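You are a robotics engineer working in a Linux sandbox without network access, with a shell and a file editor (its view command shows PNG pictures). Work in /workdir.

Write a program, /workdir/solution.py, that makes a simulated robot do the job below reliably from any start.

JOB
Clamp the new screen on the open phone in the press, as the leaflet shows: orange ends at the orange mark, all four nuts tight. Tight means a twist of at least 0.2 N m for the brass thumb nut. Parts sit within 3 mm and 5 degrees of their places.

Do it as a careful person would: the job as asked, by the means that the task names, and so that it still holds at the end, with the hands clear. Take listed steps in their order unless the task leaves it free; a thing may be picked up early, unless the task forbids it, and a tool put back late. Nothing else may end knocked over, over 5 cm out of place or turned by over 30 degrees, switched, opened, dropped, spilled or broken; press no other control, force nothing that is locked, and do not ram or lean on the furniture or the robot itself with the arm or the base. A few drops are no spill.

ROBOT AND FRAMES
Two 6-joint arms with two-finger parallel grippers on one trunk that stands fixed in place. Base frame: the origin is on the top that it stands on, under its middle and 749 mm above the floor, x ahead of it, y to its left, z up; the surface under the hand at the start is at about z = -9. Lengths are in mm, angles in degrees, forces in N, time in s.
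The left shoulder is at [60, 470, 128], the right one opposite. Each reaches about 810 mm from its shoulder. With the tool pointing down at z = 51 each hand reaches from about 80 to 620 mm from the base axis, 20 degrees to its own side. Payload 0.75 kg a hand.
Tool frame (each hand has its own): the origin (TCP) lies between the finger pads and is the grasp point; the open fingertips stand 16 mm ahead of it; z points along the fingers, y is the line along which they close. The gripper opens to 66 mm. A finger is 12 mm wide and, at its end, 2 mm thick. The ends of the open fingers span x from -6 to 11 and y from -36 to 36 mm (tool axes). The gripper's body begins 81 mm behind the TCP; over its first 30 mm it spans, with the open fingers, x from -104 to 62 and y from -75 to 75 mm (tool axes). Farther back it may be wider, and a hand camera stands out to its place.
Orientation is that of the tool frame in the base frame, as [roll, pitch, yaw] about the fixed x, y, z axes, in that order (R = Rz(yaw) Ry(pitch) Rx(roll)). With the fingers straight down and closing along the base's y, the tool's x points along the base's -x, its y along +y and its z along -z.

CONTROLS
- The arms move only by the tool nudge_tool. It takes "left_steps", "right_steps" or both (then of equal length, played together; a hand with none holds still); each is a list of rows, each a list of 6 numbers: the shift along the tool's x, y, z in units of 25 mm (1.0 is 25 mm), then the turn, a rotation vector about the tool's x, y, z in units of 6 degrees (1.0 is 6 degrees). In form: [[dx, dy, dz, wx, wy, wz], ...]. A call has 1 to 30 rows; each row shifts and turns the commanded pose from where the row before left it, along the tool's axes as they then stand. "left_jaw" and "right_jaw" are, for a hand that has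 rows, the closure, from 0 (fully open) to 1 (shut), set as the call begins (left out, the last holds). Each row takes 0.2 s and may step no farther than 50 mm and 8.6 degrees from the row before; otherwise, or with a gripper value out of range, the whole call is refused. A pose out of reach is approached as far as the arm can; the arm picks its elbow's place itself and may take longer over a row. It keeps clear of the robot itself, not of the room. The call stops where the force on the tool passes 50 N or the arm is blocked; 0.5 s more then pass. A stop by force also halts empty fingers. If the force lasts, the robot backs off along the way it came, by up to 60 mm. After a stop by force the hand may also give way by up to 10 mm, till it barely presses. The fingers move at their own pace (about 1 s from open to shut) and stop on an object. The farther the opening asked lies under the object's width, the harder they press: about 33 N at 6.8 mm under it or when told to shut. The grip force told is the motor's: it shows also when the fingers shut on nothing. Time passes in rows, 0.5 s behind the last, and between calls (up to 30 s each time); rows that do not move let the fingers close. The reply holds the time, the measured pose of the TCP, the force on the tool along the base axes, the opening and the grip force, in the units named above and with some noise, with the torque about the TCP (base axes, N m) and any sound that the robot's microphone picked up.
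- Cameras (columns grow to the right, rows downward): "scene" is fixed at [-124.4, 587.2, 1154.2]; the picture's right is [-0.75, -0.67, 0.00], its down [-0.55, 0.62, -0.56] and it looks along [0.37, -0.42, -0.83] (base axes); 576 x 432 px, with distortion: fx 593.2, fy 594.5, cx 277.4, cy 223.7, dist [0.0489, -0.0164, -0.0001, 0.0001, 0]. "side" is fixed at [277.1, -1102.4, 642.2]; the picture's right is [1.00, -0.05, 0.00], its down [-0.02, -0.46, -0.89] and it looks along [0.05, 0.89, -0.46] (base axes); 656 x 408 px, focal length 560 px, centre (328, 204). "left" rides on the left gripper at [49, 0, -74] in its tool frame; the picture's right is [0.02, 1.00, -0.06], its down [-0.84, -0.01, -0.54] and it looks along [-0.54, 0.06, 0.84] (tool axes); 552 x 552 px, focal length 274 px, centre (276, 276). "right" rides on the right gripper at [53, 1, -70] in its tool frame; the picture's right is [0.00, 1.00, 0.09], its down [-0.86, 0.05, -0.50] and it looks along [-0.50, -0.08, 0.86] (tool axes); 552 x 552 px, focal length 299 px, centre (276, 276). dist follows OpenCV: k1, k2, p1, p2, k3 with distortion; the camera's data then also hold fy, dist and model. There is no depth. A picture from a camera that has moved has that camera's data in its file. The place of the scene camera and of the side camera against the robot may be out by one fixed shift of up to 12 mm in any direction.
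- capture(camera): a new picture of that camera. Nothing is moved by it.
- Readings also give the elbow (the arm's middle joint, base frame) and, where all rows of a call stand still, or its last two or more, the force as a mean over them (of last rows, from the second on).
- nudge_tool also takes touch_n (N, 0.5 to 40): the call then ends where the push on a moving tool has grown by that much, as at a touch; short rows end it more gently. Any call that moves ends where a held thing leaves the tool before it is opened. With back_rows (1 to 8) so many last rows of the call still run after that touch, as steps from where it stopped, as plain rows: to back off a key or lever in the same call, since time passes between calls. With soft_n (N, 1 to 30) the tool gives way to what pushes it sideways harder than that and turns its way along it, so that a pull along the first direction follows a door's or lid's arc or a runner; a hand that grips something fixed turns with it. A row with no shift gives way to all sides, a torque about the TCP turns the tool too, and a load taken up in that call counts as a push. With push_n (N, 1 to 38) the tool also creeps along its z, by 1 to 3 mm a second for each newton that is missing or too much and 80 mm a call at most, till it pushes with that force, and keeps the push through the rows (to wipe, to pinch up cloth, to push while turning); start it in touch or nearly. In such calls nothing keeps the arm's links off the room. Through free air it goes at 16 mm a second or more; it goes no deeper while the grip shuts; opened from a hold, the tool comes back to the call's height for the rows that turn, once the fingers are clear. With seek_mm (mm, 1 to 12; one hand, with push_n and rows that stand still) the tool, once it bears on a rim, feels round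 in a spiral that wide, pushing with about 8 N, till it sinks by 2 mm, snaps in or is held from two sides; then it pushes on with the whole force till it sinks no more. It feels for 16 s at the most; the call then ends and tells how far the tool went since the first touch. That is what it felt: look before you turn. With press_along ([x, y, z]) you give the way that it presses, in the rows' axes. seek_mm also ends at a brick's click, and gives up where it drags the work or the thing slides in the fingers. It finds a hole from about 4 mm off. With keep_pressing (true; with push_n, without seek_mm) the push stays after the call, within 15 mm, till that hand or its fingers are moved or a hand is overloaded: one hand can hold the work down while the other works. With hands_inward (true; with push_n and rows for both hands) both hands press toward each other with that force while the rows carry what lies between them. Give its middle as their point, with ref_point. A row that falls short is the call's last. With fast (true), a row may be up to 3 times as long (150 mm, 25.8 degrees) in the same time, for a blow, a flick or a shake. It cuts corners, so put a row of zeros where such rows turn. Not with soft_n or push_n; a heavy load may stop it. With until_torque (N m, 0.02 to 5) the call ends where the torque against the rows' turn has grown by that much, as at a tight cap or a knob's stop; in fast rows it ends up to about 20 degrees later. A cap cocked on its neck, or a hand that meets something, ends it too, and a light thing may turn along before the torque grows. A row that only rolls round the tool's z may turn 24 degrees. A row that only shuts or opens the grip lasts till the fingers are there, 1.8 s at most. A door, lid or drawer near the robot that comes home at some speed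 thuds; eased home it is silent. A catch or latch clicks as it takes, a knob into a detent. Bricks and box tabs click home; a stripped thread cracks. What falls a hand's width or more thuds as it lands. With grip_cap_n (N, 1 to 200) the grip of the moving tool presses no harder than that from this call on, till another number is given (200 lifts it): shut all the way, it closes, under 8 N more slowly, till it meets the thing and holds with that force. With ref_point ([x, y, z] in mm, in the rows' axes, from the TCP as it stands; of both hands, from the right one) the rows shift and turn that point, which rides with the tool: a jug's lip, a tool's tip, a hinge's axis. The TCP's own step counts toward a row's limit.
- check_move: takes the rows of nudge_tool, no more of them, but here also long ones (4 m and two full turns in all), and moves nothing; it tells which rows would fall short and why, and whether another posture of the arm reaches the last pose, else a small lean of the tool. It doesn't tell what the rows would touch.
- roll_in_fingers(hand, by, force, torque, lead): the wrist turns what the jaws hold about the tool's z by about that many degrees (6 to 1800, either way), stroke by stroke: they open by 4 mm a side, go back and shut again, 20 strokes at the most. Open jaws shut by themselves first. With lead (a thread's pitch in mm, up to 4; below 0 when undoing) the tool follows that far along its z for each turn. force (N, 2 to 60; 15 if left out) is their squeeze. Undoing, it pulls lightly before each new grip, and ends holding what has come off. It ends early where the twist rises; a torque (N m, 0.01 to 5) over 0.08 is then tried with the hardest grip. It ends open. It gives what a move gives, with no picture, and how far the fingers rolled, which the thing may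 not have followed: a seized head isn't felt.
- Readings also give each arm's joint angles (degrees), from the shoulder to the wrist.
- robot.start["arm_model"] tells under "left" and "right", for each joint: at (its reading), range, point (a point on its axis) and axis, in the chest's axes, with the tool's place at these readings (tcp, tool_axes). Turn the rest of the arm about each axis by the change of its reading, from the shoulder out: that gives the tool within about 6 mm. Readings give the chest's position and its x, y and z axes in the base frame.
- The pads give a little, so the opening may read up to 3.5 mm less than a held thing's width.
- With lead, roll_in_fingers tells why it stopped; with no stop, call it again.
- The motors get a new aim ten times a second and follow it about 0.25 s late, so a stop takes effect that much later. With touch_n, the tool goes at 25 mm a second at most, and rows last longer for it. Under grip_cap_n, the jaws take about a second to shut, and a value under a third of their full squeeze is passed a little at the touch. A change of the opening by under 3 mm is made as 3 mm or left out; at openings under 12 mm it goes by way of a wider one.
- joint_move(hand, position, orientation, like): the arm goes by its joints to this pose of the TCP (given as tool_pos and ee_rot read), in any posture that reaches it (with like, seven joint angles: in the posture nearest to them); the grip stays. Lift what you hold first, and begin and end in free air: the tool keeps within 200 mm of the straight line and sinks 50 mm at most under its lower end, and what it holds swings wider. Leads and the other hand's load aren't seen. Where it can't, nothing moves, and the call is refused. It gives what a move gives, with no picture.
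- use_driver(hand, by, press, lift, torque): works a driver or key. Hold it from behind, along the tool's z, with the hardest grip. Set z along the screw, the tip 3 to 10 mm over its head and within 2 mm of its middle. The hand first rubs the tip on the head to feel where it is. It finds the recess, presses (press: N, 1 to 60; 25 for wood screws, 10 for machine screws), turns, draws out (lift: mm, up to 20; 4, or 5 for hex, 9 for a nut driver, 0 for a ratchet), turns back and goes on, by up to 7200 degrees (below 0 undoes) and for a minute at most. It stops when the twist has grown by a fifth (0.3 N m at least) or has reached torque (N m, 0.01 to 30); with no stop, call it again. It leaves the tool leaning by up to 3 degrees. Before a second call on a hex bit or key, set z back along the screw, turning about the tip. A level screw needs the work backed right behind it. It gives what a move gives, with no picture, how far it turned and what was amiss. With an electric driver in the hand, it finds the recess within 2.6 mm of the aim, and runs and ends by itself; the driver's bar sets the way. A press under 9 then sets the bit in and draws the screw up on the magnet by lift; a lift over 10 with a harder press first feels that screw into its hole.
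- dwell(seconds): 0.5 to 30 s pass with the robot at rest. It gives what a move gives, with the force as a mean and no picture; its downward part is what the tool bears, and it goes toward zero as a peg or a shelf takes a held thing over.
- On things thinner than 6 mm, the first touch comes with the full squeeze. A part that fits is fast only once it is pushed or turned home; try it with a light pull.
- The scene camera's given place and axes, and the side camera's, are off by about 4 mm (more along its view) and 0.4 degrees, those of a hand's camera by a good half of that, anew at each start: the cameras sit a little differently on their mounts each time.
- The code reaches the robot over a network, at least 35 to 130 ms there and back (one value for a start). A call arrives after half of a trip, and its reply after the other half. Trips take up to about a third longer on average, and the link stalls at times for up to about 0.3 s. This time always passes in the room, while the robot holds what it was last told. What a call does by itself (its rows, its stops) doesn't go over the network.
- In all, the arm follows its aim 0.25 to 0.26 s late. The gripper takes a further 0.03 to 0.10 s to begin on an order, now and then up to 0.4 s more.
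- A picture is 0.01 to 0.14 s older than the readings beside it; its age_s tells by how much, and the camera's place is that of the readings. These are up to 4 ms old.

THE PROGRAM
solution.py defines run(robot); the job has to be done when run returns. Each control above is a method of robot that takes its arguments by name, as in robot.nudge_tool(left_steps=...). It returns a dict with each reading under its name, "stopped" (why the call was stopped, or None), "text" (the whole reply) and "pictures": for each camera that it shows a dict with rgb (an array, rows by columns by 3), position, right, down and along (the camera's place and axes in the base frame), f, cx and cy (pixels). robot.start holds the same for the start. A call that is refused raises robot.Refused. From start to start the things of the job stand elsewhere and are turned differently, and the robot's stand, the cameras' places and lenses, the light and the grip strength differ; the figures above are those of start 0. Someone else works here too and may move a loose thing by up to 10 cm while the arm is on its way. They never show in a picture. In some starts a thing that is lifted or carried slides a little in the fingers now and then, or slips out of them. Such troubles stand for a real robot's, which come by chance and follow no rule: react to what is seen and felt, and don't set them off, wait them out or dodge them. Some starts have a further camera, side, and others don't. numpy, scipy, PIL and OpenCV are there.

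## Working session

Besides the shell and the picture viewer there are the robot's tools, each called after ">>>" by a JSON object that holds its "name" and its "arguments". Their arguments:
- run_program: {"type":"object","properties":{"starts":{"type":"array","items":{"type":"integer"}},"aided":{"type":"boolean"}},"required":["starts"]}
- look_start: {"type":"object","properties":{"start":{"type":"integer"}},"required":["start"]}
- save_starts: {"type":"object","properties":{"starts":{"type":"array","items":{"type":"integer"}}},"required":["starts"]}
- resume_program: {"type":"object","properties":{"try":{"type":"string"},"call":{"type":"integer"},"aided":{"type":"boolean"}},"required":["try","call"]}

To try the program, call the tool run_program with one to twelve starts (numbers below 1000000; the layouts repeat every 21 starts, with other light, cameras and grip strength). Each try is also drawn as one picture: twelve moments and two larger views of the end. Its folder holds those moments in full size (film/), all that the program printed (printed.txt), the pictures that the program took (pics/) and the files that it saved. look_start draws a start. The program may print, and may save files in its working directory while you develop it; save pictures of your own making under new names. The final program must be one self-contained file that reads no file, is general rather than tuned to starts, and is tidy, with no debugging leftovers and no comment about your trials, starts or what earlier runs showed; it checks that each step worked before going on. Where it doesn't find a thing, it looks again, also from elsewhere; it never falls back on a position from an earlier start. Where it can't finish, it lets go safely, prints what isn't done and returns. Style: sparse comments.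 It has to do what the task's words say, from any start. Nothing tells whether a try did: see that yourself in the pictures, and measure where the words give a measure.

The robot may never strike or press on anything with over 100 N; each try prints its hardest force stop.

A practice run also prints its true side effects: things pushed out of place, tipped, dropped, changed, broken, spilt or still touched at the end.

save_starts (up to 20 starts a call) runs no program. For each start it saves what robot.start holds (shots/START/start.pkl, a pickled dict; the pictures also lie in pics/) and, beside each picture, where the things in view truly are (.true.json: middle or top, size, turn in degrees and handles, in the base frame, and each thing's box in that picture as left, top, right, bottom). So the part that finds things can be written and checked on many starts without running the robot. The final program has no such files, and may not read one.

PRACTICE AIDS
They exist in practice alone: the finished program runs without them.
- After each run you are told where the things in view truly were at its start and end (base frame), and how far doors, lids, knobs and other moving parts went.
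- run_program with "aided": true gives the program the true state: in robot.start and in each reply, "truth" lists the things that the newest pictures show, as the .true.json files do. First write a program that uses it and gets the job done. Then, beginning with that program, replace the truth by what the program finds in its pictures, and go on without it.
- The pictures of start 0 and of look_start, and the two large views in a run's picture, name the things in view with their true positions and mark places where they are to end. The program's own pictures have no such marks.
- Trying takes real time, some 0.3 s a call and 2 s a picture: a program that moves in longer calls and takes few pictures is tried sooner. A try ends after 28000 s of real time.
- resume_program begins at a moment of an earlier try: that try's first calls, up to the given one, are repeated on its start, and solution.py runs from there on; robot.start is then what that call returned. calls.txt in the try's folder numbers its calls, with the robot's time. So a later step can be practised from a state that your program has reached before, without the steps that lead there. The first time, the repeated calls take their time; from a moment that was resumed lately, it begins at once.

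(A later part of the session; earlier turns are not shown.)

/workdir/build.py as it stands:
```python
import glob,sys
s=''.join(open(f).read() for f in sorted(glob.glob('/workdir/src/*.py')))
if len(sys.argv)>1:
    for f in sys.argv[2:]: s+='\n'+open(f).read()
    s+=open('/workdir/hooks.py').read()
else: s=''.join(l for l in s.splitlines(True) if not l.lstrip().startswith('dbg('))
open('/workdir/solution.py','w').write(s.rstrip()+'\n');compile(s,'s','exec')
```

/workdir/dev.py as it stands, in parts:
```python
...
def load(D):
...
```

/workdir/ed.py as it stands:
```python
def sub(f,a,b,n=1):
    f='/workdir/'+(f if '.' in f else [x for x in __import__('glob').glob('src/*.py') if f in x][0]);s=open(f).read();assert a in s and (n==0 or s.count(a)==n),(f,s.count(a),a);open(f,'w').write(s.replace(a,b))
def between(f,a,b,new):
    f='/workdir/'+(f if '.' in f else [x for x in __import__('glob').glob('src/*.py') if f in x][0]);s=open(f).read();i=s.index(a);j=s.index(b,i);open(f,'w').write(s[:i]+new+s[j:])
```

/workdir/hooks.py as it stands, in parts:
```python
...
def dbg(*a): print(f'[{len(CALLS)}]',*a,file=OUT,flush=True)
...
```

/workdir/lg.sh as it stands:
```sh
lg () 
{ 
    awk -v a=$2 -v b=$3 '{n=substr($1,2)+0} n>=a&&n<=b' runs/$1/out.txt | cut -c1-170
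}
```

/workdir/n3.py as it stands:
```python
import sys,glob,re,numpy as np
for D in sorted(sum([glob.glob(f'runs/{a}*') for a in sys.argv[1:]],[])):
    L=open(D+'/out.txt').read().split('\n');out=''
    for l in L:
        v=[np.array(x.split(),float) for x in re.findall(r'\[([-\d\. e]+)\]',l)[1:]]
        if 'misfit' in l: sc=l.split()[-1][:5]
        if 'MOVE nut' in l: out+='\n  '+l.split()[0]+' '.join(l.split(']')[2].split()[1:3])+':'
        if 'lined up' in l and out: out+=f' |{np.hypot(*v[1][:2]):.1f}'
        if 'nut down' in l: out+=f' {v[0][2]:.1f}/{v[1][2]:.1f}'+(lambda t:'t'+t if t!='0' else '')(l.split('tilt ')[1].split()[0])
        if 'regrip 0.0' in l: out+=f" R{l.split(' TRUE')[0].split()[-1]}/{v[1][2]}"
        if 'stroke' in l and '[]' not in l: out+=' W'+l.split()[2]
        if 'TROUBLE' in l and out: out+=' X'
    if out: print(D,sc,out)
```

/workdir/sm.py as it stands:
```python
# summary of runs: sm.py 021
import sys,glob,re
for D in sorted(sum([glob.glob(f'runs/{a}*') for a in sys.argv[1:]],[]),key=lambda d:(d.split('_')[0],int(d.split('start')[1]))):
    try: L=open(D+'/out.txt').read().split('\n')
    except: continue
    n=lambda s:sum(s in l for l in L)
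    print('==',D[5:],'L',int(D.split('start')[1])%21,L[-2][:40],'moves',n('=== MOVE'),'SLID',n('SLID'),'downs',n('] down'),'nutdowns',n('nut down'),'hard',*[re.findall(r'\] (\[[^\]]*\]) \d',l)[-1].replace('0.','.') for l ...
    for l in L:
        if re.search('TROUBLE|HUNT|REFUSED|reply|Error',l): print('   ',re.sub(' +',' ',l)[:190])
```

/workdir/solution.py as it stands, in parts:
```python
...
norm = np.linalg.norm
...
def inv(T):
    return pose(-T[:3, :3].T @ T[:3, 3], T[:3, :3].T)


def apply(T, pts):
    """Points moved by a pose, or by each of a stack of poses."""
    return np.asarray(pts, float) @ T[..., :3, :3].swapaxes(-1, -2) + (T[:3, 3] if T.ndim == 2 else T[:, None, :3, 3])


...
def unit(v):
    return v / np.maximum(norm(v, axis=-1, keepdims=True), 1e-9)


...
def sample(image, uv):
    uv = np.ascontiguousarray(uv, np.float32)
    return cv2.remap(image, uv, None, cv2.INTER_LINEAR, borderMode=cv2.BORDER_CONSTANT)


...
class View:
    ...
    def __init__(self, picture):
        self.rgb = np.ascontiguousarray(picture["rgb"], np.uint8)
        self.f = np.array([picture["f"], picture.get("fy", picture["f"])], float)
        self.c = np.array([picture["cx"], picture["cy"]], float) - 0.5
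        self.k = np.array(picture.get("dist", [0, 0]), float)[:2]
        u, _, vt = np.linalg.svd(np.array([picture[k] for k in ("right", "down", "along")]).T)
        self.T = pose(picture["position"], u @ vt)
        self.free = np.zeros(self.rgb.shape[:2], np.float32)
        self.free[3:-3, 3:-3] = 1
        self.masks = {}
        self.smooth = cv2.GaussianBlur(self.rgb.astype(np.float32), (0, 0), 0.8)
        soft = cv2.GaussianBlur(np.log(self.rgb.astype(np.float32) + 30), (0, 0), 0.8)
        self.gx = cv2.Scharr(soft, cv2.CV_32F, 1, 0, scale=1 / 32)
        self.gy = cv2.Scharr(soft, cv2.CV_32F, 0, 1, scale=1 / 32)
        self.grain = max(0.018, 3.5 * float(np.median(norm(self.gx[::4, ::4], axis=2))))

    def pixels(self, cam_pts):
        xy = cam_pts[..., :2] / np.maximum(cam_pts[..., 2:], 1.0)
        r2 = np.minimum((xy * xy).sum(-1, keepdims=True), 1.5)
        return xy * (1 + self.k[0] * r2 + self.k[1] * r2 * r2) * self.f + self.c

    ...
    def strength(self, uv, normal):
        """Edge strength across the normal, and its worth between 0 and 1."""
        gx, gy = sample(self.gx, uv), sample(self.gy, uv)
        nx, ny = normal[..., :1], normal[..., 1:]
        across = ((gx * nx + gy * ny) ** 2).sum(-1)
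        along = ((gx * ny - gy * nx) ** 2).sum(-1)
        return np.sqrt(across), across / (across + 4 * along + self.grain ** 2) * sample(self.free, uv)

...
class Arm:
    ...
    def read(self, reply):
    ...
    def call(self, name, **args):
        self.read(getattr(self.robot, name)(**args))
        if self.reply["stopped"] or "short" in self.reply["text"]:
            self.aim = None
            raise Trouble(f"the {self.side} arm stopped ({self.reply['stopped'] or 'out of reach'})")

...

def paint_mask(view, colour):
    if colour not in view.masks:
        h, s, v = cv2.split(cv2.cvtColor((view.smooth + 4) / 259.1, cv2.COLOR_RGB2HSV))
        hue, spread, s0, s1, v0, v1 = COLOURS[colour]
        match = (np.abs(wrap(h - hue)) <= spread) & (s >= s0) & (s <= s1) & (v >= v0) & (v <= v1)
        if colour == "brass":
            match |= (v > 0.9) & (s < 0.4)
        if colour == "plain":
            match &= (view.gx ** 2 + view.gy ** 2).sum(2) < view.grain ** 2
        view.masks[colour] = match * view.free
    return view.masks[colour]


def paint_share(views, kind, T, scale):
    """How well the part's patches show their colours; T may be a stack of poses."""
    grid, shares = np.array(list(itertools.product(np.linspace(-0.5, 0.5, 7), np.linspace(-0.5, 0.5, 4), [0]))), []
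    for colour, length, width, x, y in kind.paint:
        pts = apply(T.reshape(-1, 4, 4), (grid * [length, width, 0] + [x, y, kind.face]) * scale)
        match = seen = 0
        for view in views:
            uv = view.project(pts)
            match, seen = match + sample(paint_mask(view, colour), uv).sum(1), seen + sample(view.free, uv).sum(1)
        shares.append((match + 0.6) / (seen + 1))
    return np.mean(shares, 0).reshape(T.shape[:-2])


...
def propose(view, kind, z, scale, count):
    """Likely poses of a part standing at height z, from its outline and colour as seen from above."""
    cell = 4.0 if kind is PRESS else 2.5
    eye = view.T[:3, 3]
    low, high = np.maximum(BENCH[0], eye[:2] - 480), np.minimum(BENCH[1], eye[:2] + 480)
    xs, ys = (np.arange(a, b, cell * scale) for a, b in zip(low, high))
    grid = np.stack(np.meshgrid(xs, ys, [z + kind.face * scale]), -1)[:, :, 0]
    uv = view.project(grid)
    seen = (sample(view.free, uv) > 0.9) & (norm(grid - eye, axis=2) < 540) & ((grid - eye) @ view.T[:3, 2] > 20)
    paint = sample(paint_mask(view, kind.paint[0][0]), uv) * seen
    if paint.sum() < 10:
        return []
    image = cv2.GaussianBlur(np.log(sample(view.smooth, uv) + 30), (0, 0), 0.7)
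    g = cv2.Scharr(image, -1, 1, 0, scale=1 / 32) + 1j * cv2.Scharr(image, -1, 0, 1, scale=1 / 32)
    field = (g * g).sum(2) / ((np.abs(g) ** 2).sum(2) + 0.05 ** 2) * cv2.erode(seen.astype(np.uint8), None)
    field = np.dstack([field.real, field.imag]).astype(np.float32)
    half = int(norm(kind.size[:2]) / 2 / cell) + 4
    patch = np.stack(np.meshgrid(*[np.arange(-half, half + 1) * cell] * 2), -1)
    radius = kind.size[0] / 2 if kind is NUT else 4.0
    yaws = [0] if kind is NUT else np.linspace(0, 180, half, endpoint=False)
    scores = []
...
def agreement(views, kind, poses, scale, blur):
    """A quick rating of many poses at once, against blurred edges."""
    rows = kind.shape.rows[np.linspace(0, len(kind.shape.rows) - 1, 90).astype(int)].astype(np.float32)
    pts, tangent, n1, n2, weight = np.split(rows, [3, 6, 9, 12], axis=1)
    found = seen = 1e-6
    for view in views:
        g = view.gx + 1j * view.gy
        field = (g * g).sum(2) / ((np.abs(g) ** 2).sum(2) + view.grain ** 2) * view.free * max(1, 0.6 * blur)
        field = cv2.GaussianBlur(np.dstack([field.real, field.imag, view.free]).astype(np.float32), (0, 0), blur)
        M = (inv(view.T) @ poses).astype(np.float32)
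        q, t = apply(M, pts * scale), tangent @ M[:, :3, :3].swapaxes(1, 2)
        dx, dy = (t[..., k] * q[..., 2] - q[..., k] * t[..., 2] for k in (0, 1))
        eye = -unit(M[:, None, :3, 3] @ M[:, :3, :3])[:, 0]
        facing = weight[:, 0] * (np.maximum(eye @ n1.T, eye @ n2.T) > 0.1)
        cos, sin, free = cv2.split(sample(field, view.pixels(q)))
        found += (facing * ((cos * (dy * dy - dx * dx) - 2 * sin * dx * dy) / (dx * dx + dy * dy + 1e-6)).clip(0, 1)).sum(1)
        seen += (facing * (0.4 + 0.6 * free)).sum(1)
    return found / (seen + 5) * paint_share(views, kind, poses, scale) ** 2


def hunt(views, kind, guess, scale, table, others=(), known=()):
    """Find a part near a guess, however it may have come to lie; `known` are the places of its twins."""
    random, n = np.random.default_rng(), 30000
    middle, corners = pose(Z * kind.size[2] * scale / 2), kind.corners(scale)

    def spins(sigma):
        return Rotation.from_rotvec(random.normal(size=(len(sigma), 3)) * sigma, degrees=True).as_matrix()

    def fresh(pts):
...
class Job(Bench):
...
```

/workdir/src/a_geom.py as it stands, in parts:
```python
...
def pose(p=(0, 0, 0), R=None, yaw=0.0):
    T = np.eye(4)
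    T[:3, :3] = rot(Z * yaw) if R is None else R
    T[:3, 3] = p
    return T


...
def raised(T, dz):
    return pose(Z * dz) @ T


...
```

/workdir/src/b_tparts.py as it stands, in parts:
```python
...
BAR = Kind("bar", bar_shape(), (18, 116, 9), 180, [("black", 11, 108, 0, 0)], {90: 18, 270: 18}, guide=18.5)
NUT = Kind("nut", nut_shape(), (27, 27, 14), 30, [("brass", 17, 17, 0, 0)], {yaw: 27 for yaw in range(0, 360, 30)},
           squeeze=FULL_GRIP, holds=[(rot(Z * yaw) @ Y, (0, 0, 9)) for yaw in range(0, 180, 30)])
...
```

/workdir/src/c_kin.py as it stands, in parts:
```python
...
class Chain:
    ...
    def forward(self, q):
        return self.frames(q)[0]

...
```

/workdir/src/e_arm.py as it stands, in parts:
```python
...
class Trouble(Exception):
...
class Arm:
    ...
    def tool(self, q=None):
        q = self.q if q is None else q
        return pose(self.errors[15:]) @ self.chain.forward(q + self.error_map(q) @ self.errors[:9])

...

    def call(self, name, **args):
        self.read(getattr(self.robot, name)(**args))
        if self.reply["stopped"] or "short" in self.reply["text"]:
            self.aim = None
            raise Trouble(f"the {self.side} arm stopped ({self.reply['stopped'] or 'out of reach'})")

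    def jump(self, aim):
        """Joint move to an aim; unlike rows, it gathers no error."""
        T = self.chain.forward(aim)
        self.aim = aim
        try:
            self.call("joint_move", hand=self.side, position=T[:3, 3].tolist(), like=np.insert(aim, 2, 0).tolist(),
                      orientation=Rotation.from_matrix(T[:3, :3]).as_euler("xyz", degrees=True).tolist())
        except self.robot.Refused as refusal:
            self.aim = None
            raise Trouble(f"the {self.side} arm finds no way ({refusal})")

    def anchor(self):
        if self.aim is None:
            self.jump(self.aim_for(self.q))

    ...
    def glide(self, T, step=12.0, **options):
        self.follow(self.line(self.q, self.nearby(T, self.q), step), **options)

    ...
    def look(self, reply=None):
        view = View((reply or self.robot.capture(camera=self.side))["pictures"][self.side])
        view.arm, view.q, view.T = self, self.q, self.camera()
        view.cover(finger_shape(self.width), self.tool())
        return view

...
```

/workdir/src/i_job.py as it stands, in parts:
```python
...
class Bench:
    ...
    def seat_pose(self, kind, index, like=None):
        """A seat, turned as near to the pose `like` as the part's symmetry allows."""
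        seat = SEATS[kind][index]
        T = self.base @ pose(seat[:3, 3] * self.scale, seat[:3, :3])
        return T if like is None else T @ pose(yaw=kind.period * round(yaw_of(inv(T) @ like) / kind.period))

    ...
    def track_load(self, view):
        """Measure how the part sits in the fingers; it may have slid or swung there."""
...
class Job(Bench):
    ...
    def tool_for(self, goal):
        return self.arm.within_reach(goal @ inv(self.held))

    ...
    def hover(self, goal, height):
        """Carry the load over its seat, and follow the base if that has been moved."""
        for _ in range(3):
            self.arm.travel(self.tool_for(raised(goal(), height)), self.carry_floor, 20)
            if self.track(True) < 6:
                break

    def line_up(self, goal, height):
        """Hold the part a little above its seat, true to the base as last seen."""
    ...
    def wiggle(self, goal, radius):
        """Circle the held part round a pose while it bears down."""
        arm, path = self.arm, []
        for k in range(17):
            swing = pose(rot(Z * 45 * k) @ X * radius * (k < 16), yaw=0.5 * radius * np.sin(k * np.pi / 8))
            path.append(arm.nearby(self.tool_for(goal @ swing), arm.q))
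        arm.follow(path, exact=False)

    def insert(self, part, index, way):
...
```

```bash
cd /workdir && cat > e3.py <<'EOF'
from ed import *
between('d_view',"        self.smooth = cv2.Gauss","    def pixels",'''        self.smooth = cv2.GaussianBlur(self.rgb, (0, 0), 0.8)
        soft = cv2.GaussianBlur(np.log(self.rgb.astype(np.float32) + 30), (0, 0), 0.8)
        self.gx, self.gy = (cv2.Scharr(soft, -1, k, 1 - k, scale=500).astype(np.int16) for k in (1, 0))
        self.grain = max(288.0, 3.5 * float(np.median(norm(self.gx[::4, ::4], axis=2))))

''')
sub('d_view',"gx, gy = sample(self.gx, uv), sample(self.gy, uv)","gx, gy = (sample(g, uv).astype(np.float32) for g in (self.gx, self.gy))")
sub('g_find',"(view.smooth + 4) / 259.1","(view.smooth.astype(np.float32) + 4) / 259.1")
sub('g_find',"(view.gx ** 2 + view.gy ** 2).sum(2) < view.grain ** 2","norm(np.hypot(view.gx, view.gy), axis=2) < view.grain")
sub('g_find',"view.masks[colour] = match * view.free\n    return view.masks[colour]","view.masks[colour] = (255 * match * view.free).astype(np.uint8)\n    return sample(view.masks[colour], uv) / np.float32(255)")
sub('g_find',"def paint_mask(view, colour):","def paint_at(view, colour, uv):")
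sub('g_find',"sample(paint_mask(view, colour), uv)","paint_at(view, colour, uv)")
sub('g_find',"sample(paint_mask(view, kind.paint[0][0]), uv)","paint_at(view, kind.paint[0][0], uv)")
sub('g_find',"np.log(sample(view.smooth, uv) + 30)","np.log(sample(view.smooth, uv).astype(np.float32) + 30)")
between('g_find',"    found = seen = 1e-6","def hunt",'''    fields, scores = [], []
    for view in views:
        g = view.gx + view.gy.astype(np.complex64) * 1j
        field = (g * g).sum(2) / ((np.abs(g) ** 2).sum(2) + view.grain ** 2) * view.free * max(1, 0.6 * blur)
        fields.append(cv2.GaussianBlur(np.dstack([field.real, field.imag, view.free]).astype(np.float32), (0, 0), blur))
    for batch in np.array_split(poses, len(poses) // 2000 + 1):
        found = seen = 1e-6
        for view, field in zip(views, fields):
            M = (inv(view.T) @ batch).astype(np.float32)
            q, t = apply(M, pts * scale), tangent @ M[:, :3, :3].swapaxes(1, 2)
            dx, dy = (t[..., k] * q[..., 2] - q[..., k] * t[..., 2] for k in (0, 1))
            eye = -unit(M[:, None, :3, 3] @ M[:, :3, :3])[:, 0]
            facing = weight[:, 0] * (np.maximum(eye @ n1.T, eye @ n2.T) > 0.1)
            cos, sin, free = cv2.split(sample(field, view.pixels(q)))
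            found += (facing * ((cos * (dy * dy - dx * dx) - 2 * sin * dx * dy) / (dx * dx + dy * dy + 1e-6)).clip(0, 1)).sum(1)
            seen += (facing * (0.4 + 0.6 * free)).sum(1)
        scores.append(found / (seen + 5) * paint_share(views, kind, batch, scale) ** 2)
    return np.concatenate(scores)


''')
EOF
python3 e3.py
cat > state.py <<'EOF'
import pickle
def save_state(job,path,ns):
    class P(pickle.Pickler):
        def persistent_id(s,o):
            if isinstance(o,ns['Kind']): return ('kind',o.name)
            if o is job.arms[0].robot: return ('robot','')
            if isinstance(o,type) and ns.get(o.__name__) is o and o.__name__!='Rotation': return ('class',o.__name__)
    with open(path,'wb') as f: P(f).dump(job)
def load_state(path,ns,robot=None):
    class U(pickle.Unpickler):
        def persistent_load(s,p): return robot if p[0]=='robot' else ns[p[1]] if p[0]=='class' else next(k for k in [ns['PRESS'],*ns['SEATS']] if k.name==p[1])
    return U(open(path,'rb')).load()
EOF
cat >> hooks.py <<'EOF'
exec(open('/workdir/state.py').read())
import os,resource
_step=Job.step
def step(s,kind):
    os.makedirs('states',exist_ok=True);save_state(s,f'state{len(CALLS)}.pkl',globals());dbg('rss',resource.getrusage(0).ru_maxrss//1024);return _step(s,kind)
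Job.step=step
def resumed(robot,path):
    global JOB
    JOB=load_state('/workdir/'+path,globals(),robot);return JOB
EOF
sed -i "s/os.makedirs('states',exist_ok=True);//" hooks.py
cat > rp.py <<'EOF'
# replay a run offline with its own program and save the job's state after given calls: rp.py RUN call...
import sys,os,pickle,glob,cv2
from state import *
D='/workdir/runs/'+sys.argv[1];at=list(map(int,sys.argv[2:]));st,calls=pickle.load(open(D+'/calls.pkl','rb'))
files=[f for f in sorted(glob.glob(D+'/pics/*.png'),key=lambda f:int(os.path.basename(f).split('_')[0])) if not os.path.basename(f).startswith('000')]
os.makedirs('/tmp/rp',exist_ok=True);os.chdir('/tmp/rp');ns={'__name__':'sol'};exec(open(D+'/solution.py').read(),ns)
class R:
    start=st;n=0
    class Refused(Exception): pass
    def __getattr__(s,name):
        def g(**kw):
            if s.n in at:
                f=sys._getframe()
                while f and f.f_code.co_name!='step': f=f.f_back
                ns['JOB'].frame={k:v for k,v in f.f_locals.items() if k in('part','index','way')} if f else {}
                save_state(ns['JOB'],f'{D}/state{s.n}.pkl',ns);print('saved',s.n,flush=True)
                if s.n==max(at): os._exit(0)
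            n,k,o=calls[s.n];s.n+=1;assert n==name,(s.n,n,name)
            if isinstance(o,str): raise s.Refused(o)
            if n=='capture': c=k['camera'];o=dict(o,pictures={c:dict(o['pictures'][c],rgb=cv2.imread(files.pop(0))[...,::-1])})
            return o
        return g
ns['run'](R());os.system('tail -5 out.txt')
EOF
ls runs/021_start11/pics | wc -l; grep -c capture runs/021_start11/calls.txt; . ./lg.sh; lg 021_start6 800 850 | grep -v "locate\|width\| base" | sed 's/  */ /g; s/ base \[.*//' | cut -c1-150;  grep -E "regrip|stroke|TROUBLE|nut down" runs/021_start2/out.txt | sed 's/  */ /g; s/stroke \([0-9.]*\) \[[^]]*\]/stroke \1/' | cut -c1-150 | tail -42
```

```text
744
368
[803] load [0.77 0.78] 40 [ 0.08 -0.09 0.22 -0.08 -0.1 0. ] 26.3
[806] load [0.64 0.65] 40 [ 0.13 -0.11 0.1 0.03 0.01 0. ] 26.3
[809] load [0.14 0.72] 38 [-0.3 0.17 -0.16 -0. 0.03 -0. ] SLID [ 5.23 -0.08 0.22 -0.02 4.75 -0. ] 25.9
[815] load [0.66 0.75] 39 [ 0.45 -0.04 0.12 0. -0.03 -0. ] SLID [ 1.01 -0.09 -0.61 0.04 0.82 -0. ] 25.5
[817] load [0.73 0.75] 39 [0. 0.03 0.06 0. 0.04 0. ] 25.5
[820] load [0.72 0.73] 39 [-0.01 0.01 -0. 0.01 0.01 0. ] 25.5
[822] load [0.76 0.78] 39 [-0.01 0.01 0.03 0.01 0.03 0. ] 25.5
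[828] load [0.12 0.61] 39 [-0.04 -0.16 -0.07 -0.01 0.01 -0. ] SLID [ 3.37 0.25 0.26 0.34 -1.47 0. ] 25.5
[830] load [0.65 0.71] 41 [-0.23 0.09 -0.13 0.01 0.12 0. ] 25.5
[834] TROUBLE the nut is not where it was
[849] HUNT nut [ 0.74 0.76 0.74 172.44] [241. -75. 62.] yaw 120 tilt 0 from [250. -84. 55.] TRUE [([238.0, -76.0, 59.0], 171.0, 0)]
[849] === MOVE nut [240.85 -74.9 54.72] 0 3 right (180, 0, 0, 0) 3.5 1333.8
[767] regrip 1800.0 0.66 [ 0.64 -0.28 -1.04] 0.3 -7.4 TRUE [-0.8 -0.3 -6.4] yaw 14 tilt 0 base [294.0, -18.0] -98.0
[782] stroke 2080.0 [] 27.7 33.4
[785] regrip 2080.0 0.66 [ 0.01 0.47 -0.72] 0.4 -8.1 TRUE [-0.8 -0.3 -7.4] yaw 97 tilt 0 base [294.0, -18.0] -98.0
[801] stroke 2180.0 [0.17 0.1 0.07 0.02 0.18 0.28 0.35 0.33 0.21] 27.9 33.0
[829] nut down [-0.51 -1.15 -1.84 -0.15 0.13 -0.02] TRUE [ 0.2 0.8 -0.4] yaw -9 tilt 0 base [294.0, -18.0] -98.0
[833] regrip 0.0 0.64 [ 0.48 -1.87 1.49] 0.5 -2.0 TRUE [ 0.2 0.8 -1.4] yaw -176 tilt 0 base [294.0, -18.0] -98.0
[841] regrip 320.0 0.64 [ 0.28 -0.17 -0.57] 0.4 -2.6 TRUE [ 0.5 -0.7 -2.4] yaw -137 tilt 0 base [294.0, -18.0] -98.0
[850] regrip 640.0 0.68 [ 0.2 0.19 -0.66] 0.4 -3.2 TRUE [-0.1 0.3 -3.4] yaw -90 tilt 0 base [294.0, -18.0] -97.0
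[857] regrip 960.0 0.7 [-0.43 0.51 -0.91] 0.3 -4.1 TRUE [-0.1 0.3 -4.4] yaw -51 tilt 0 base [294.0, -18.0] -97.0
[873] stroke 1240.0 [] 27.7 33.0
[876] regrip 1240.0 0.62 [ 0.12 0.34 -1.35] 0.4 -5.5 TRUE [-0.1 1.3 -4.4] yaw 32 tilt 0 base [294.0, -19.0] -97.0
[892] stroke 1520.0 [] 27.9 32.7
[895] regrip 1520.0 0.64 [-0.03 -0.76 -0.58] 0.2 -6.1 TRUE [-0.1 1.3 -5.4] yaw 111 tilt 0 base [294.0, -19.0] -97.0
[912] stroke 1800.0 [] 27.0 33.2
[915] regrip 1800.0 0.67 [-0.19 -0.08 -0.72] 0.3 -6.8 TRUE [-0.1 1.3 -6.4] yaw -170 tilt 0 base [294.0, -19.0] -97.0
[931] stroke 2080.0 [] 27.5 33.6
[934] regrip 2080.0 0.63 [ 0.45 -0.04 -0.63] 0.3 -7.4 TRUE [-0.1 1.3 -7.4] yaw -86 tilt 0 base [294.0, -19.0] -97.0
[957] stroke 2320.0 [0.2 0.11 0.02 0.23 0.25 0.33 0.29 0.25 0.15] 27.4 32.9
[988] nut down [-2.75 1.42 0.77 2.95 5.83 0.11] TRUE [-2.4 -0.1 -0.4] yaw -104 tilt 6 base [294.0, -18.0] -97.0
[990] nut down [-1.24 0.95 -0.14 2.73 5.53 0.09] TRUE [-1. -0.2 -1.4] yaw -104 tilt 5 base [294.0, -18.0] -97.0
[999] nut down [-1.15 1.65 -0.94 2.72 5.45 -0.13] TRUE [-0.3 0.4 -0.4] yaw -106 tilt 0 base [295.0, -19.0] -97.0
[1001] nut down [-0.53 1.12 -1.07 2.52 5.38 -0.39] TRUE [-0.3 0.4 -2.4] yaw -106 tilt 7 base [295.0, -19.0] -97.0
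[1012] nut down [-2.82 1.76 0.45 2.94 5.76 -0.03] TRUE [-1.7 0.6 -1.3] yaw -105 tilt 7 base [295.0, -19.0] -97.0
[1014] nut down [-0.08 0.94 0. 2.69 5.58 0.04] TRUE [ 0.4 -0.4 -1.4] yaw -104 tilt 7 base [295.0, -19.0] -97.0
[1024] nut down [-2.54 0.89 0.68 2.77 5.98 0.14] TRUE [-1.8 -0.8 -1.4] yaw -104 tilt 7 base [295.0, -19.0] -97.0
[1026] nut down [-0.57 1.77 -1.02 2.8 5.74 -0.27] TRUE [-0.3 0.4 -0.4] yaw -105 tilt 0 base [295.0, -19.0] -97.0
[1030] regrip 0.0 0.61 [ 0.76 -0.84 -0.99] 2.5 -4.5 TRUE [-0.3 0.4 -1.4] yaw 9 tilt 0 base [295.0, -19.0] -97.0
[1036] regrip 320.0 0.62 [ 0.38 -0.63 1.23] 0.3 -3.3 TRUE [-0. -0.4 -2.4] yaw 39 tilt 0 base [295.0, -19.0] -97.0
[1044] regrip 640.0 0.67 [-0.1 -0.3 -0.34] 0.1 -3.6 TRUE [-0. -0.4 -3.4] yaw 70 tilt 0 base [295.0, -19.0] -97.0
[1050] regrip 960.0 0.63 [-0.33 0.58 -1.41] 0.4 -5.0 TRUE [-0. -0.4 -4.4] yaw 99 tilt 0 base [295.0, -19.0] -97.0
[1067] stroke 1240.0 [] 27.5 32.8
[1070] regrip 1240.0 0.63 [ 0.18 -0.03 0.73] 0.5 -4.3 TRUE [-0. -0.4 -5.4] yaw 168 tilt 0 base [295.0, -19.0] -97.0
[1086] stroke 1520.0 [] 27.4 32.7
[1089] regrip 1520.0 0.61 [ 0.17 -0.88 -1.86] 0.3 -6.1 TRUE [-0. -0.4 -6.4] yaw -102 tilt 0 base [295.0, -19.0] -97.0
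[1105] stroke 1800.0 [] 27.5 33.0
[1108] regrip 1800.0 0.61 [-0.16 0.62 -2.86] 0.1 -9.0 TRUE [-0. -0.4 -6.4] yaw -13 tilt 0 base [295.0, -19.0] -97.0
[1124] stroke 2080.0 [] 27.5 32.5
[1127] regrip 2080.0 0.32 [-0.38 0.78 0.27] 0.2 -8.7 TRUE [-0.4 0.1 -7.4] yaw 67 tilt 0 base [302.0, -36.0] -99.0
[1128] TROUBLE something is in the left arm's way
[1138] TROUBLE the nut has been moved
[1157] regrip 2080.0 0.58 [ 1.01 2.85 -1.28] 0.3 -6.9 TRUE [-0.4 0.1 -7.4] yaw 67 tilt 0 base [302.0, -36.0] -99.0
[1176] stroke 2220.0 [0.17 0.1 0.08 0.3 0.34 0.33 0.27 0.21 0.12] 27.7 32.5
```

```bash
cd /workdir && cat cl.py; python3 cl.py 021_start11 419 427 nut | cut -c1-220;  python3 cl.py 021_start11 513 519 nut | cut -c1-220; python3 cl.py 021_start11 645 650 nut | cut -c1-220; (export OMP_NUM_THREADS=1; timeout 550 python3 rp.py 021_start11 547 1292 > /tmp/rp.txt 2>&1 &) ; . ./lg.sh; lg 021_start11 1276 1305 | cut -c1-100
```

```text
# cl.py run from to [thing]
from dev import *
D=glob.glob(f'runs/{sys.argv[1]}')[0];r,calls=load(D)
for i in range(int(sys.argv[2])-1,min(len(calls),int(sys.argv[3]))):
    n,kw,o=calls[i]
    if isinstance(o,str): print(i+1,n,o);continue
    s=kw.get('hand') or kw.get('camera') or ('left' if 'left_steps' in kw else 'right')
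    t=[(t['centre'],t['yaw'],t.get('tilt'),t['foot_top_z']) for t in o.get('truth',[]) if len(sys.argv)>4 and sys.argv[4] in t['name']]
    print(i+1,n[:5],s[0],len(kw.get(s+'_steps',[])),kw.get(s+'_jaw',''),*([o['time_s'],o[s+'_tool_pos'],o[s+'_wrist_force'],o[s+'_gripper_width'],o[s+'_grasp_force'],o[s+'_joint angles'][3]] if s+'_tool_pos' in o else []),t or '')
419 nudge l 3  625.4 [346.9, 7.7, 93.6] [0.4, -2.1, 2.2] 26.8 32.7 47.3 [([184.0, 289.0, 5.0], 83.0, 0, [-3.0, 12.0]), ([241.0, 356.0, 5.0], -55.0, 0, [-3.0, 12.0]), ([342.0, 3.0, 81.0], 19.0, 0, [73.0, 88.0]), ([300.0, 
420 joint l 0  626.3 [346.5, 8.7, 85.6] [1.4, -2.5, 1.0] 26.8 33.5 48.9 [([184.0, 289.0, 5.0], 83.0, 0, [-3.0, 12.0]), ([241.0, 356.0, 5.0], -55.0, 0, [-3.0, 12.0]), ([341.0, 4.0, 73.0], 19.0, 0, [65.0, 80.0]), ([300.0, 
421 captu l 0  [([184.0, 289.0, 5.0], 83.0, 0, [-3.0, 12.0]), ([241.0, 356.0, 5.0], -55.0, 0, [-3.0, 12.0]), ([341.0, 4.0, 73.0], 19.0, 0, [65.0, 80.0]), ([300.0, 280.0, 5.0], 46.0, 0, [-3.0, 12.0])]
422 joint l 0  628.1 [347.4, 8.4, 85.4] [0.7, -0.4, -1.5] 26.8 32.6 48.9 [([184.0, 289.0, 5.0], 83.0, 0, [-3.0, 12.0]), ([241.0, 356.0, 5.0], -55.0, 0, [-3.0, 12.0]), ([342.0, 4.0, 73.0], 19.0, 0, [65.0, 80.0]), ([300.0,
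423 joint l 0  629.1 [346.9, 7.9, 85.4] [2.9, -3.1, -0.3] 26.8 32.9 49.0 [([184.0, 289.0, 5.0], 83.0, 0, [-3.0, 12.0]), ([241.0, 356.0, 5.0], -55.0, 0, [-3.0, 12.0]), ([342.0, 3.0, 73.0], 19.0, 0, [65.0, 80.0]), ([300.0,
424 joint l 0  630.1 [345.7, 6.9, 85.5] [-3.4, 6.0, -1.1] 27.0 32.8 48.9 [([184.0, 289.0, 5.0], 83.0, 0, [-3.0, 12.0]), ([241.0, 356.0, 5.0], -55.0, 0, [-3.0, 12.0]), ([340.0, 2.0, 72.0], 20.0, 7, [63.0, 82.0]), ([300.0,
425 joint l 0  631.1 [346.0, 7.9, 87.0] [-3.5, 5.5, -2.7] 27.0 32.7 48.5 [([184.0, 289.0, 5.0], 83.0, 0, [-3.0, 12.0]), ([241.0, 356.0, 5.0], -55.0, 0, [-3.0, 12.0]), ([341.0, 3.0, 74.0], 20.0, 7, [64.0, 84.0]), ([300.0,
426 nudge l 7  633.4 [346.9, 7.1, 84.2] [2.5, -4.3, 11.2] 27.0 33.4 49.4 [([184.0, 289.0, 5.0], 83.0, 0, [-3.0, 12.0]), ([241.0, 356.0, 5.0], -55.0, 0, [-3.0, 12.0]), ([341.0, 1.0, 71.0], 20.0, 7, [61.0, 81.0]), ([300.0,
427 captu l 0  [([184.0, 289.0, 5.0], 83.0, 0, [-3.0, 12.0]), ([241.0, 356.0, 5.0], -55.0, 0, [-3.0, 12.0]), ([341.0, 1.0, 71.0], 20.0, 7, [61.0, 81.0]), ([300.0, 280.0, 5.0], 46.0, 0, [-3.0, 12.0])]
513 captu l 0  [([184.0, 289.0, 5.0], 83.0, 0, [-3.0, 12.0]), ([241.0, 356.0, 5.0], -55.0, 0, [-3.0, 12.0]), ([341.0, 2.0, 77.0], 49.0, 0, [69.0, 84.0]), ([300.0, 280.0, 5.0], 46.0, 0, [-3.0, 12.0])]
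514 joint l 0  752.5 [347.6, 10.5, 89.8] [6.5, -10.2, -0.2] 27.0 33.0 49.4 [([184.0, 289.0, 5.0], 83.0, 0, [-3.0, 12.0]), ([241.0, 356.0, 5.0], -55.0, 0, [-3.0, 12.0]), ([341.0, 2.0, 76.0], 49.0, 0, [68.0, 83.0]), ([300.
515 captu l 0  [([184.0, 289.0, 5.0], 83.0, 0, [-3.0, 12.0]), ([241.0, 356.0, 5.0], -55.0, 0, [-3.0, 12.0]), ([341.0, 3.0, 75.0], 49.0, 0, [67.0, 82.0]), ([300.0, 280.0, 5.0], 46.0, 0, [-3.0, 12.0])]
516 joint l 0  754.2 [347.3, 11.1, 87.0] [-0.5, 1.1, 0.9] 27.1 33.0 49.5 [([184.0, 289.0, 5.0], 83.0, 0, [-3.0, 12.0]), ([241.0, 356.0, 5.0], -55.0, 0, [-3.0, 12.0]), ([339.0, -2.0, 74.0], 49.0, 14, [62.0, 85.0]), ([300.
517 joint l 0  755.2 [348.2, 11.4, 87.2] [2.9, -5.4, -1.8] 26.8 32.6 49.6 [([184.0, 289.0, 5.0], 83.0, 0, [-3.0, 12.0]), ([241.0, 356.0, 5.0], -55.0, 0, [-3.0, 12.0]), ([339.0, -2.0, 74.0], 49.0, 14, [62.0, 86.0]), ([300
518 nudge l 6  757.3 [348.3, 11.0, 86.3] [2.6, -4.2, 11.2] 26.8 32.5 50.5 [([184.0, 289.0, 5.0], 83.0, 0, [-3.0, 12.0]), ([241.0, 356.0, 5.0], -55.0, 0, [-3.0, 12.0]), ([339.0, -2.0, 73.0], 49.0, 14, [62.0, 85.0]), ([300
519 captu l 0  [([184.0, 289.0, 5.0], 83.0, 0, [-3.0, 12.0]), ([241.0, 356.0, 5.0], -55.0, 0, [-3.0, 12.0]), ([339.0, -2.0, 73.0], 49.0, 14, [62.0, 85.0]), ([300.0, 280.0, 5.0], 46.0, 0, [-3.0, 12.0])]
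645 joint l 0  935.9 [346.7, 7.8, 90.6] [-2.0, 2.7, 0.9] 27.0 33.2 48.9 [([184.0, 289.0, 5.0], 83.0, 0, [-3.0, 12.0]), ([241.0, 356.0, 5.0], -55.0, 0, [-3.0, 12.0]), ([341.0, 2.0, 78.0], -11.0, 2, [70.0, 86.0]), ([300.0,
646 captu l 0  [([184.0, 289.0, 5.0], 83.0, 0, [-3.0, 12.0]), ([241.0, 356.0, 5.0], -55.0, 0, [-3.0, 12.0]), ([342.0, 3.0, 77.0], -11.0, 2, [69.0, 86.0]), ([300.0, 280.0, 5.0], 46.0, 0, [-3.0, 12.0])]
647 joint l 0  937.6 [347.0, 9.4, 86.5] [0.2, -1.5, 0.9] 27.0 33.3 49.2 [([184.0, 289.0, 5.0], 83.0, 0, [-3.0, 12.0]), ([241.0, 356.0, 5.0], -55.0, 0, [-3.0, 12.0]), ([342.0, 4.0, 74.0], -11.0, 2, [66.0, 82.0]), ([300.0,
648 joint l 0  938.6 [346.1, 9.4, 86.3] [-3.4, 4.7, -3.8] 27.0 32.9 49.2 [([184.0, 289.0, 5.0], 83.0, 0, [-3.0, 12.0]), ([241.0, 356.0, 5.0], -55.0, 0, [-3.0, 12.0]), ([340.0, 3.0, 73.0], -11.0, 5, [64.0, 82.0]), ([300.0
649 nudge l 6  940.6 [346.5, 9.3, 84.5] [3.9, -6.1, 6.7] 27.0 33.2 50.0 [([184.0, 289.0, 5.0], 83.0, 0, [-3.0, 12.0]), ([241.0, 356.0, 5.0], -55.0, 0, [-3.0, 12.0]), ([341.0, 3.0, 72.0], -11.0, 5, [63.0, 81.0]), ([300.0,
650 captu l 0  [([184.0, 289.0, 5.0], 83.0, 0, [-3.0, 12.0]), ([241.0, 356.0, 5.0], -55.0, 0, [-3.0, 12.0]), ([341.0, 3.0, 72.0], -11.0, 5, [63.0, 81.0]), ([300.0, 280.0, 5.0], 46.0, 0, [-3.0, 12.0])]
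[1276] === MOVE nut [205.07 100.2    1.05] 0 3 right (270, 0, 0, 0) 11.8 2020.1
[1282] locate nut 0.82 0.77 56 [ 1.8   1.77  0.82 -0.14 -0.02 -0.  ]
[1285] locate nut 0.75 0.64 57 [ 0.25  1.04  0.87 -0.17 -0.01 -0.  ]
[1289] locate nut 0.79 0.7 57 [-0.3   0.11 -1.16 -0.05 -0.02 -0.  ]
[1293] at grasp [-0.31  0.27  0.02  0.15  0.05  0.05] [-3.1, -10.2, -0.3]
[1294] width 26.8 28.5 32.9
[1297] load [0.53 0.61] 40 [-0.92  0.24 -1.48  0.13  0.02 -0.  ] 26.8
[1301] base 0.79 0.33 76 [ 0.26  0.09 -0.09  0.25  0.27 -0.05]
[1301] load [0.61 0.71] 40 [ 0.06 -0.08 -0.18 -0.01 -0.02  0.  ] SLID [ 0.96 -0.1  -1.5   0.05  0.4 
[1304] base 0.76 0.32 58 [-0.33 -0.35  0.25  0.05  0.36 -0.02]
[1304] load [0.84 0.84] 39 [ 0.03  0.03 -0.02  0.01 -0.01 -0.  ] 26.8
```

```bash
cd /workdir && sleep 200; cat /tmp/rp.txt; cat > x5.py <<'EOF'
def run(robot):
    job=resumed(robot,'runs/021_start11/state547.pkl');nut,index,way=[job.frame[k] for k in('part','index','way')];arm=job.arm;off=np.zeros(3)
    def goal():
        seat = job.seat_pose(NUT, index, way.goal)
        return pose(seat[:3, 3]+(seat@way.grip)[:3,:3]@off, (seat @ way.grip @ job.held)[:3, :3])
    def say(w):
        t=min([t for t in SPY.truth if 'nut' in t['name']],key=lambda t:norm(t['centre']-goal()[:3,3]))
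        dbg('X',w,(arm.tool()[:3,:3].T@((arm.tool()@job.held)-job.seat_pose(NUT,index))[:3,3]*[1,1,-1]).round(1),arm.reply[arm.side+'_wrist_force'][2],t['centre'],t['tilt'],'held',job.held[:3,3].round(1),round(np.degrees(np.arcsin(job.held[0,2]))))
    job.hover(goal,22)
    for o in [(0,0),(1,0),(-1,0),(0,1),(0,-1),(2,0),(-2,0),(0,2),(0,-2),(3,0),(-3,0),(0,3),(0,-3)]:
        off[:2]=o;dbg('X ------',o)
        job.line_up(goal,8);say('up')
        for z in (3,1.5,0,-1.5):
            arm.glide(job.tool_for(raised(goal(), z)), 1.5, exact=False);say(z)
        job.track_load(arm.look());say('look')
        job.wiggle(raised(goal(),-2),1.5);job.track_load(arm.look());say('wig')
        arm.glide(raised(arm.tool(),12),3,exact=False);job.track_load(arm.look());say('lift')
        if abs(job.held[0,2])>.05:
            g=lambda z:pose(job.seat_pose(BAR,index//2)[:3,3]+Z*(8.8*job.scale+z),goal()[:3,:3])
            arm.glide(job.tool_for(g(20)));arm.glide(job.tool_for(g(-4)),3,exact=False);arm.glide(job.tool_for(g(22)));job.track_load(arm.look());say('flat')
EOF
python3 build.py dev x5.py
```

```text
saved 547
saved 1292
```

>>> {"name": "resume_program", "arguments": {"try": "021_start11", "call": 547, "aided": true}}

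```text
start 11: the program ran to its end; ended at 799 s after 1 calls; force stops 0; side effects: press nut2 is still touched; picture: runs/022_start11/film.png
truly, at the start (base frame, mm): press base middle [304.0, -51.0, 31.0], turned -175.0 degrees; blue end nest middle [378.0, 145.0, 13.0], turned -80.0 degrees; blue end nest middle [75.0, 323.0, 13.0], turned -72.0 degrees; red bed block middle [333.0, 333.0, 1.0], turned 149.0 degrees; open phone body middle [431.0, -233.0, 12.0], turned 84.0 degrees; new screen middle [349.0, -235.0, 9.0], turned -97.0 degrees; green rubber pad middle [449.0, 20.0, 1.0], turned -89.0 degrees; pressure plate middle [266.0, -233.0, 11.0], turned -95.0 degrees; black cross bar middle [202.0, 73.0, 2.0], turned -70.0 degrees; black cross bar middle [434.0, 295.0, 2.0], turned 156.0 degrees; brass thumb nut middle [184.0, 289.0, 5.0], turned 83.0 degrees; brass thumb nut middle [241.0, 356.0, 5.0], turned -55.0 degrees; brass thumb nut middle [281.0, 210.0, 5.0], turned -18.0 degrees; brass thumb nut middle [300.0, 280.0, 5.0], turned 46.0 degrees; ribbed rest middle [353.0, -232.0, 2.0], turned -85.0 degrees; leaflet middle [608.0, -3.0, 137.0], turned -92.0 degrees
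truly, at the end (base frame, mm): press base middle [304.0, -51.0, 31.0], turned -176.0 degrees; blue end nest middle [367.0, -46.0, 27.0], turned 4.0 degrees; blue end nest middle [241.0, -55.0, 27.0], turned -176.0 degrees; red bed block middle [304.0, -50.0, 16.0], turned 4.0 degrees; open phone body middle [304.0, -50.0, 24.0], turned -176.0 degrees; new screen middle [304.0, -50.0, 29.0], turned -176.0 degrees; green rubber pad middle [304.0, -50.0, 35.0], turned 4.0 degrees; pressure plate middle [304.0, -51.0, 42.0], turned 5.0 degrees; black cross bar middle [344.0, -47.0, 51.0], turned 4.0 degrees; black cross bar middle [264.0, -53.0, 51.0], turned 4.0 degrees; brass thumb nut middle [184.0, 289.0, 5.0], turned 83.0 degrees; brass thumb nut middle [241.0, 356.0, 5.0], turned -55.0 degrees; brass thumb nut middle [281.0, 211.0, 56.0], turned -14.0 degrees; brass thumb nut middle [300.0, 280.0, 5.0], turned 46.0 degrees; brown link board middle [290.0, -462.0, 8.0], turned -88.0 degrees; white phone battery middle [359.0, -425.0, 10.0], turned -88.0 degrees
CRASH
```

```bash
cd /workdir && tail runs/022_start11/out.txt; grep -n "^54[4-9]" runs/021_start11/calls.txt
```

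```text
    try: o=f(**kw)
           ~^^^^^^
           ~~~~~~~~~~~~^^
Refused: row 4 steps farther than a row can; nothing moved

[1] cpu 0 t 0
544:544 795.6 s nudge_tool
545:545 797.8 s nudge_tool
546:546 798.8 s joint_move
547:547 799.0 s capture
548:548 802.9 s nudge_tool
549:549 803.9 s joint_move
```

```bash
cd /workdir && head -30 runs/022_start11/out.txt | cut -c1-150; tail -3 /tmp/rp/out.txt | cut -c1-150; python3 - <<'EOF'
import pickle,numpy as np
st,c=pickle.load(open('runs/022_start11/calls.pkl','rb'));print(np.array(c[0][1]['left_steps']).round(2))
st,c=pickle.load(open('runs/021_start11/calls.pkl','rb'));print(np.array(c[547][1]['left_steps']).round(2))
EOF
```

```text
[1] REFUSED nudge_tool row 4 steps farther than a row can; nothing moved
[1] Traceback (most recent call last):
  File "solution.py", line 1912, in run
    try: _run(SPY)
         ~~~~^^^^^
  File "solution.py", line 1875, in run
    job.hover(goal,22)
    ~~~~~~~~~^^^^^^^^^
  File "solution.py", line 1600, in hover
    self.arm.travel(self.tool_for(raised(goal(), height)), self.carry_floor, 20)
    ~~~~~~~~~~~~~~~^^^^^^^^^^^^^^^^^^^^^^^^^^^^^^^^^^^^^^^^^^^^^^^^^^^^^^^^^^^^^
  File "solution.py", line 708, in travel
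    self.follow(self.line(ends[0], gates[0], step) + self.line(*gates, step, detour) + self.line(gates[1], ends[1], step))
    ~~~~~~~~~~~^^^^^^^^^^^^^^^^^^^^^^^^^^^^^^^^^^^^^^^^^^^^^^^^^^^^^^^^^^^^^^^^^^^^^^^^^^^^^^^^^^^^^^^^^^^^^^^^^^^^^^^^^^^
  File "solution.py", line 1938, in follow
    _follow(s,path,**kw);m.update(aim=s.aim,q=s.q,call=len(CALLS),err=(s.tool()-s.tool(path[-1]))[:3,3]);MOVES.append(m)
    ~~~~~~~^^^^^^^^^^^^^
  File "solution.py", line 645, in follow
    self.send(aims[:-1])
    ~~~~~~~~~^^^^^^^^^^^
  File "solution.py", line 630, in send
    self.call("nudge_tool", **{self.side + "_steps": rows[first:first + 30]}, **extra)
    ~~~~~~~~~^^^^^^^^^^^^^^^^^^^^^^^^^^^^^^^^^^^^^^^^^^^^^^^^^^^^^^^^^^^^^^^^^^^^^^^^^
  File "solution.py", line 597, in call
    self.read(getattr(self.robot, name)(**args))
              ~~~~~~~~~~~~~~~~~~~~~~~~~^^^^^^^^
  File "solution.py", line 1898, in g
    try: o=f(**kw)
           ~^^^^^^
[1282] locate nut 0.82 0.77 56 [ 1.8   1.77  0.82 -0.14 -0.02 -0.  ]
[1285] locate nut 0.75 0.64 57 [ 0.25  1.04  0.87 -0.17 -0.01 -0.  ]
[1289] locate nut 0.79 0.7 57 [-0.3   0.11 -1.16 -0.05 -0.02 -0.  ]
[[-1.17  0.51  0.08 -0.    0.   -0.85]
 [-1.33  0.73  0.23 -0.01  0.01 -0.85]
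 [-1.5   0.92  0.38 -0.01  0.01 -0.85]
 [-1.66  1.07  0.53 -0.01  0.01 -0.85]
 [-1.82  1.19  0.67 -0.02  0.01 -0.86]
 [ 0.01 -0.02 -0.08  0.02  0.02 -0.  ]
 [ 0.71 -0.13  0.1  -0.11 -0.13  0.52]
 [ 0.67 -0.25 -0.18  0.02  0.    0.4 ]
 [ 0.66 -0.28 -0.18  0.02  0.    0.39]
 [ 0.65 -0.3  -0.18  0.02  0.    0.37]
 [ 0.63 -0.33 -0.22  0.02  0.    0.36]
 [ 0.59 -0.36 -0.7   0.02  0.    0.33]
 [ 0.6  -0.37 -0.32  0.02  0.    0.33]
 [ 0.6  -0.39 -0.04  0.01  0.    0.33]
 [ 0.59 -0.41 -0.04  0.01  0.    0.32]
 [ 0.57 -0.43 -0.04  0.01  0.    0.31]
 [ 0.56 -0.44 -0.03  0.01  0.    0.3 ]
 [ 0.54 -0.46 -0.03  0.01  0.01  0.29]]
[[-0.    0.01  0.07 -0.02 -0.02  0.02]
 [ 0.01 -0.02 -0.08  0.02  0.02 -0.  ]
 [ 0.71 -0.13  0.1  -0.11 -0.13  0.52]
 [ 0.67 -0.25 -0.18  0.02  0.    0.4 ]
 [ 0.66 -0.28 -0.18  0.02  0.    0.39]
 [ 0.65 -0.3  -0.18  0.02  0.    0.37]
 [ 0.63 -0.33 -0.22  0.02  0.    0.36]
 [ 0.59 -0.36 -0.7   0.02  0.    0.33]
 [ 0.6  -0.37 -0.32  0.02  0.    0.33]
 [ 0.6  -0.39 -0.04  0.01  0.    0.33]
 [ 0.59 -0.41 -0.04  0.01  0.    0.32]
 [ 0.57 -0.43 -0.04  0.01  0.    0.31]
 [ 0.56 -0.44 -0.03  0.01  0.    0.3 ]
 [ 0.54 -0.46 -0.03  0.01  0.01  0.29]]
```

```bash
cd /workdir && python3 - <<'EOF'
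from ed import *
between('e_arm',"    def call(self","    def anchor",'''    def call(self, name, **args):
        try:
            self.read(getattr(self.robot, name)(**args))
            problem = self.reply["stopped"] or ("short" in self.reply["text"] and "out of reach")
        except self.robot.Refused as refusal:
            problem = refusal
        if problem:
            self.aim = None
            raise Trouble(f"the {self.side} arm stopped ({problem})")

    def jump(self, aim):
        """Joint move to an aim; unlike rows, it gathers no error."""
        T = self.chain.forward(aim)
        self.aim = aim
        self.call("joint_move", hand=self.side, position=T[:3, 3].tolist(), like=np.insert(aim, 2, 0).tolist(),
                  orientation=Rotation.from_matrix(T[:3, :3]).as_euler("xyz", degrees=True).tolist())

''')
sub('x5.py',"arm=job.arm;","arm=job.arm;arm.aim=None;")
EOF
python3 build.py dev x5.py
```

```text
(no output)
```

>>> {"name": "resume_program", "arguments": {"try": "021_start11", "call": 547, "aided": true}}

```text
start 11: the program ran to its end; ended at 1052 s after 206 calls; force stops 0; side effects: press nut2 is still touched; picture: runs/023_start11/film.png
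truly, at the start (base frame, mm): press base middle [304.0, -51.0, 31.0], turned -175.0 degrees; blue end nest middle [378.0, 145.0, 13.0], turned -80.0 degrees; blue end nest middle [75.0, 323.0, 13.0], turned -72.0 degrees; red bed block middle [333.0, 333.0, 1.0], turned 149.0 degrees; open phone body middle [431.0, -233.0, 12.0], turned 84.0 degrees; new screen middle [349.0, -235.0, 9.0], turned -97.0 degrees; green rubber pad middle [449.0, 20.0, 1.0], turned -89.0 degrees; pressure plate middle [266.0, -233.0, 11.0], turned -95.0 degrees; black cross bar middle [202.0, 73.0, 2.0], turned -70.0 degrees; black cross bar middle [434.0, 295.0, 2.0], turned 156.0 degrees; brass thumb nut middle [184.0, 289.0, 5.0], turned 83.0 degrees; brass thumb nut middle [241.0, 356.0, 5.0], turned -55.0 degrees; brass thumb nut middle [281.0, 210.0, 5.0], turned -18.0 degrees; brass thumb nut middle [300.0, 280.0, 5.0], turned 46.0 degrees; ribbed rest middle [353.0, -232.0, 2.0], turned -85.0 degrees; leaflet middle [608.0, -3.0, 137.0], turned -92.0 degrees
truly, at the end (base frame, mm): press base middle [305.0, -49.0, 31.0], turned -175.0 degrees; blue end nest middle [368.0, -43.0, 27.0], turned 5.0 degrees; blue end nest middle [242.0, -54.0, 27.0], turned -175.0 degrees; open phone body middle [305.0, -48.0, 24.0], turned -175.0 degrees; new screen middle [304.0, -48.0, 29.0], turned -175.0 degrees; green rubber pad middle [304.0, -48.0, 35.0], turned 5.0 degrees; pressure plate middle [304.0, -49.0, 42.0], turned 5.0 degrees; black cross bar middle [345.0, -45.0, 51.0], turned 5.0 degrees; black cross bar middle [265.0, -52.0, 51.0], turned 4.0 degrees; brass thumb nut middle [184.0, 289.0, 5.0], turned 83.0 degrees; brass thumb nut middle [241.0, 356.0, 5.0], turned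 -55.0 degrees; brass thumb nut middle [344.0, 3.0, 83.0], turned -41.0 degrees; brass thumb nut middle [300.0, 280.0, 5.0], turned 46.0 degrees; brown link board middle [290.0, -462.0, 8.0], turned -88.0 degrees; white phone battery middle [359.0, -425.0, 10.0], turned -88.0 degrees; green main board middle [361.0, -504.0, 9.0], turned -88.0 degrees
```

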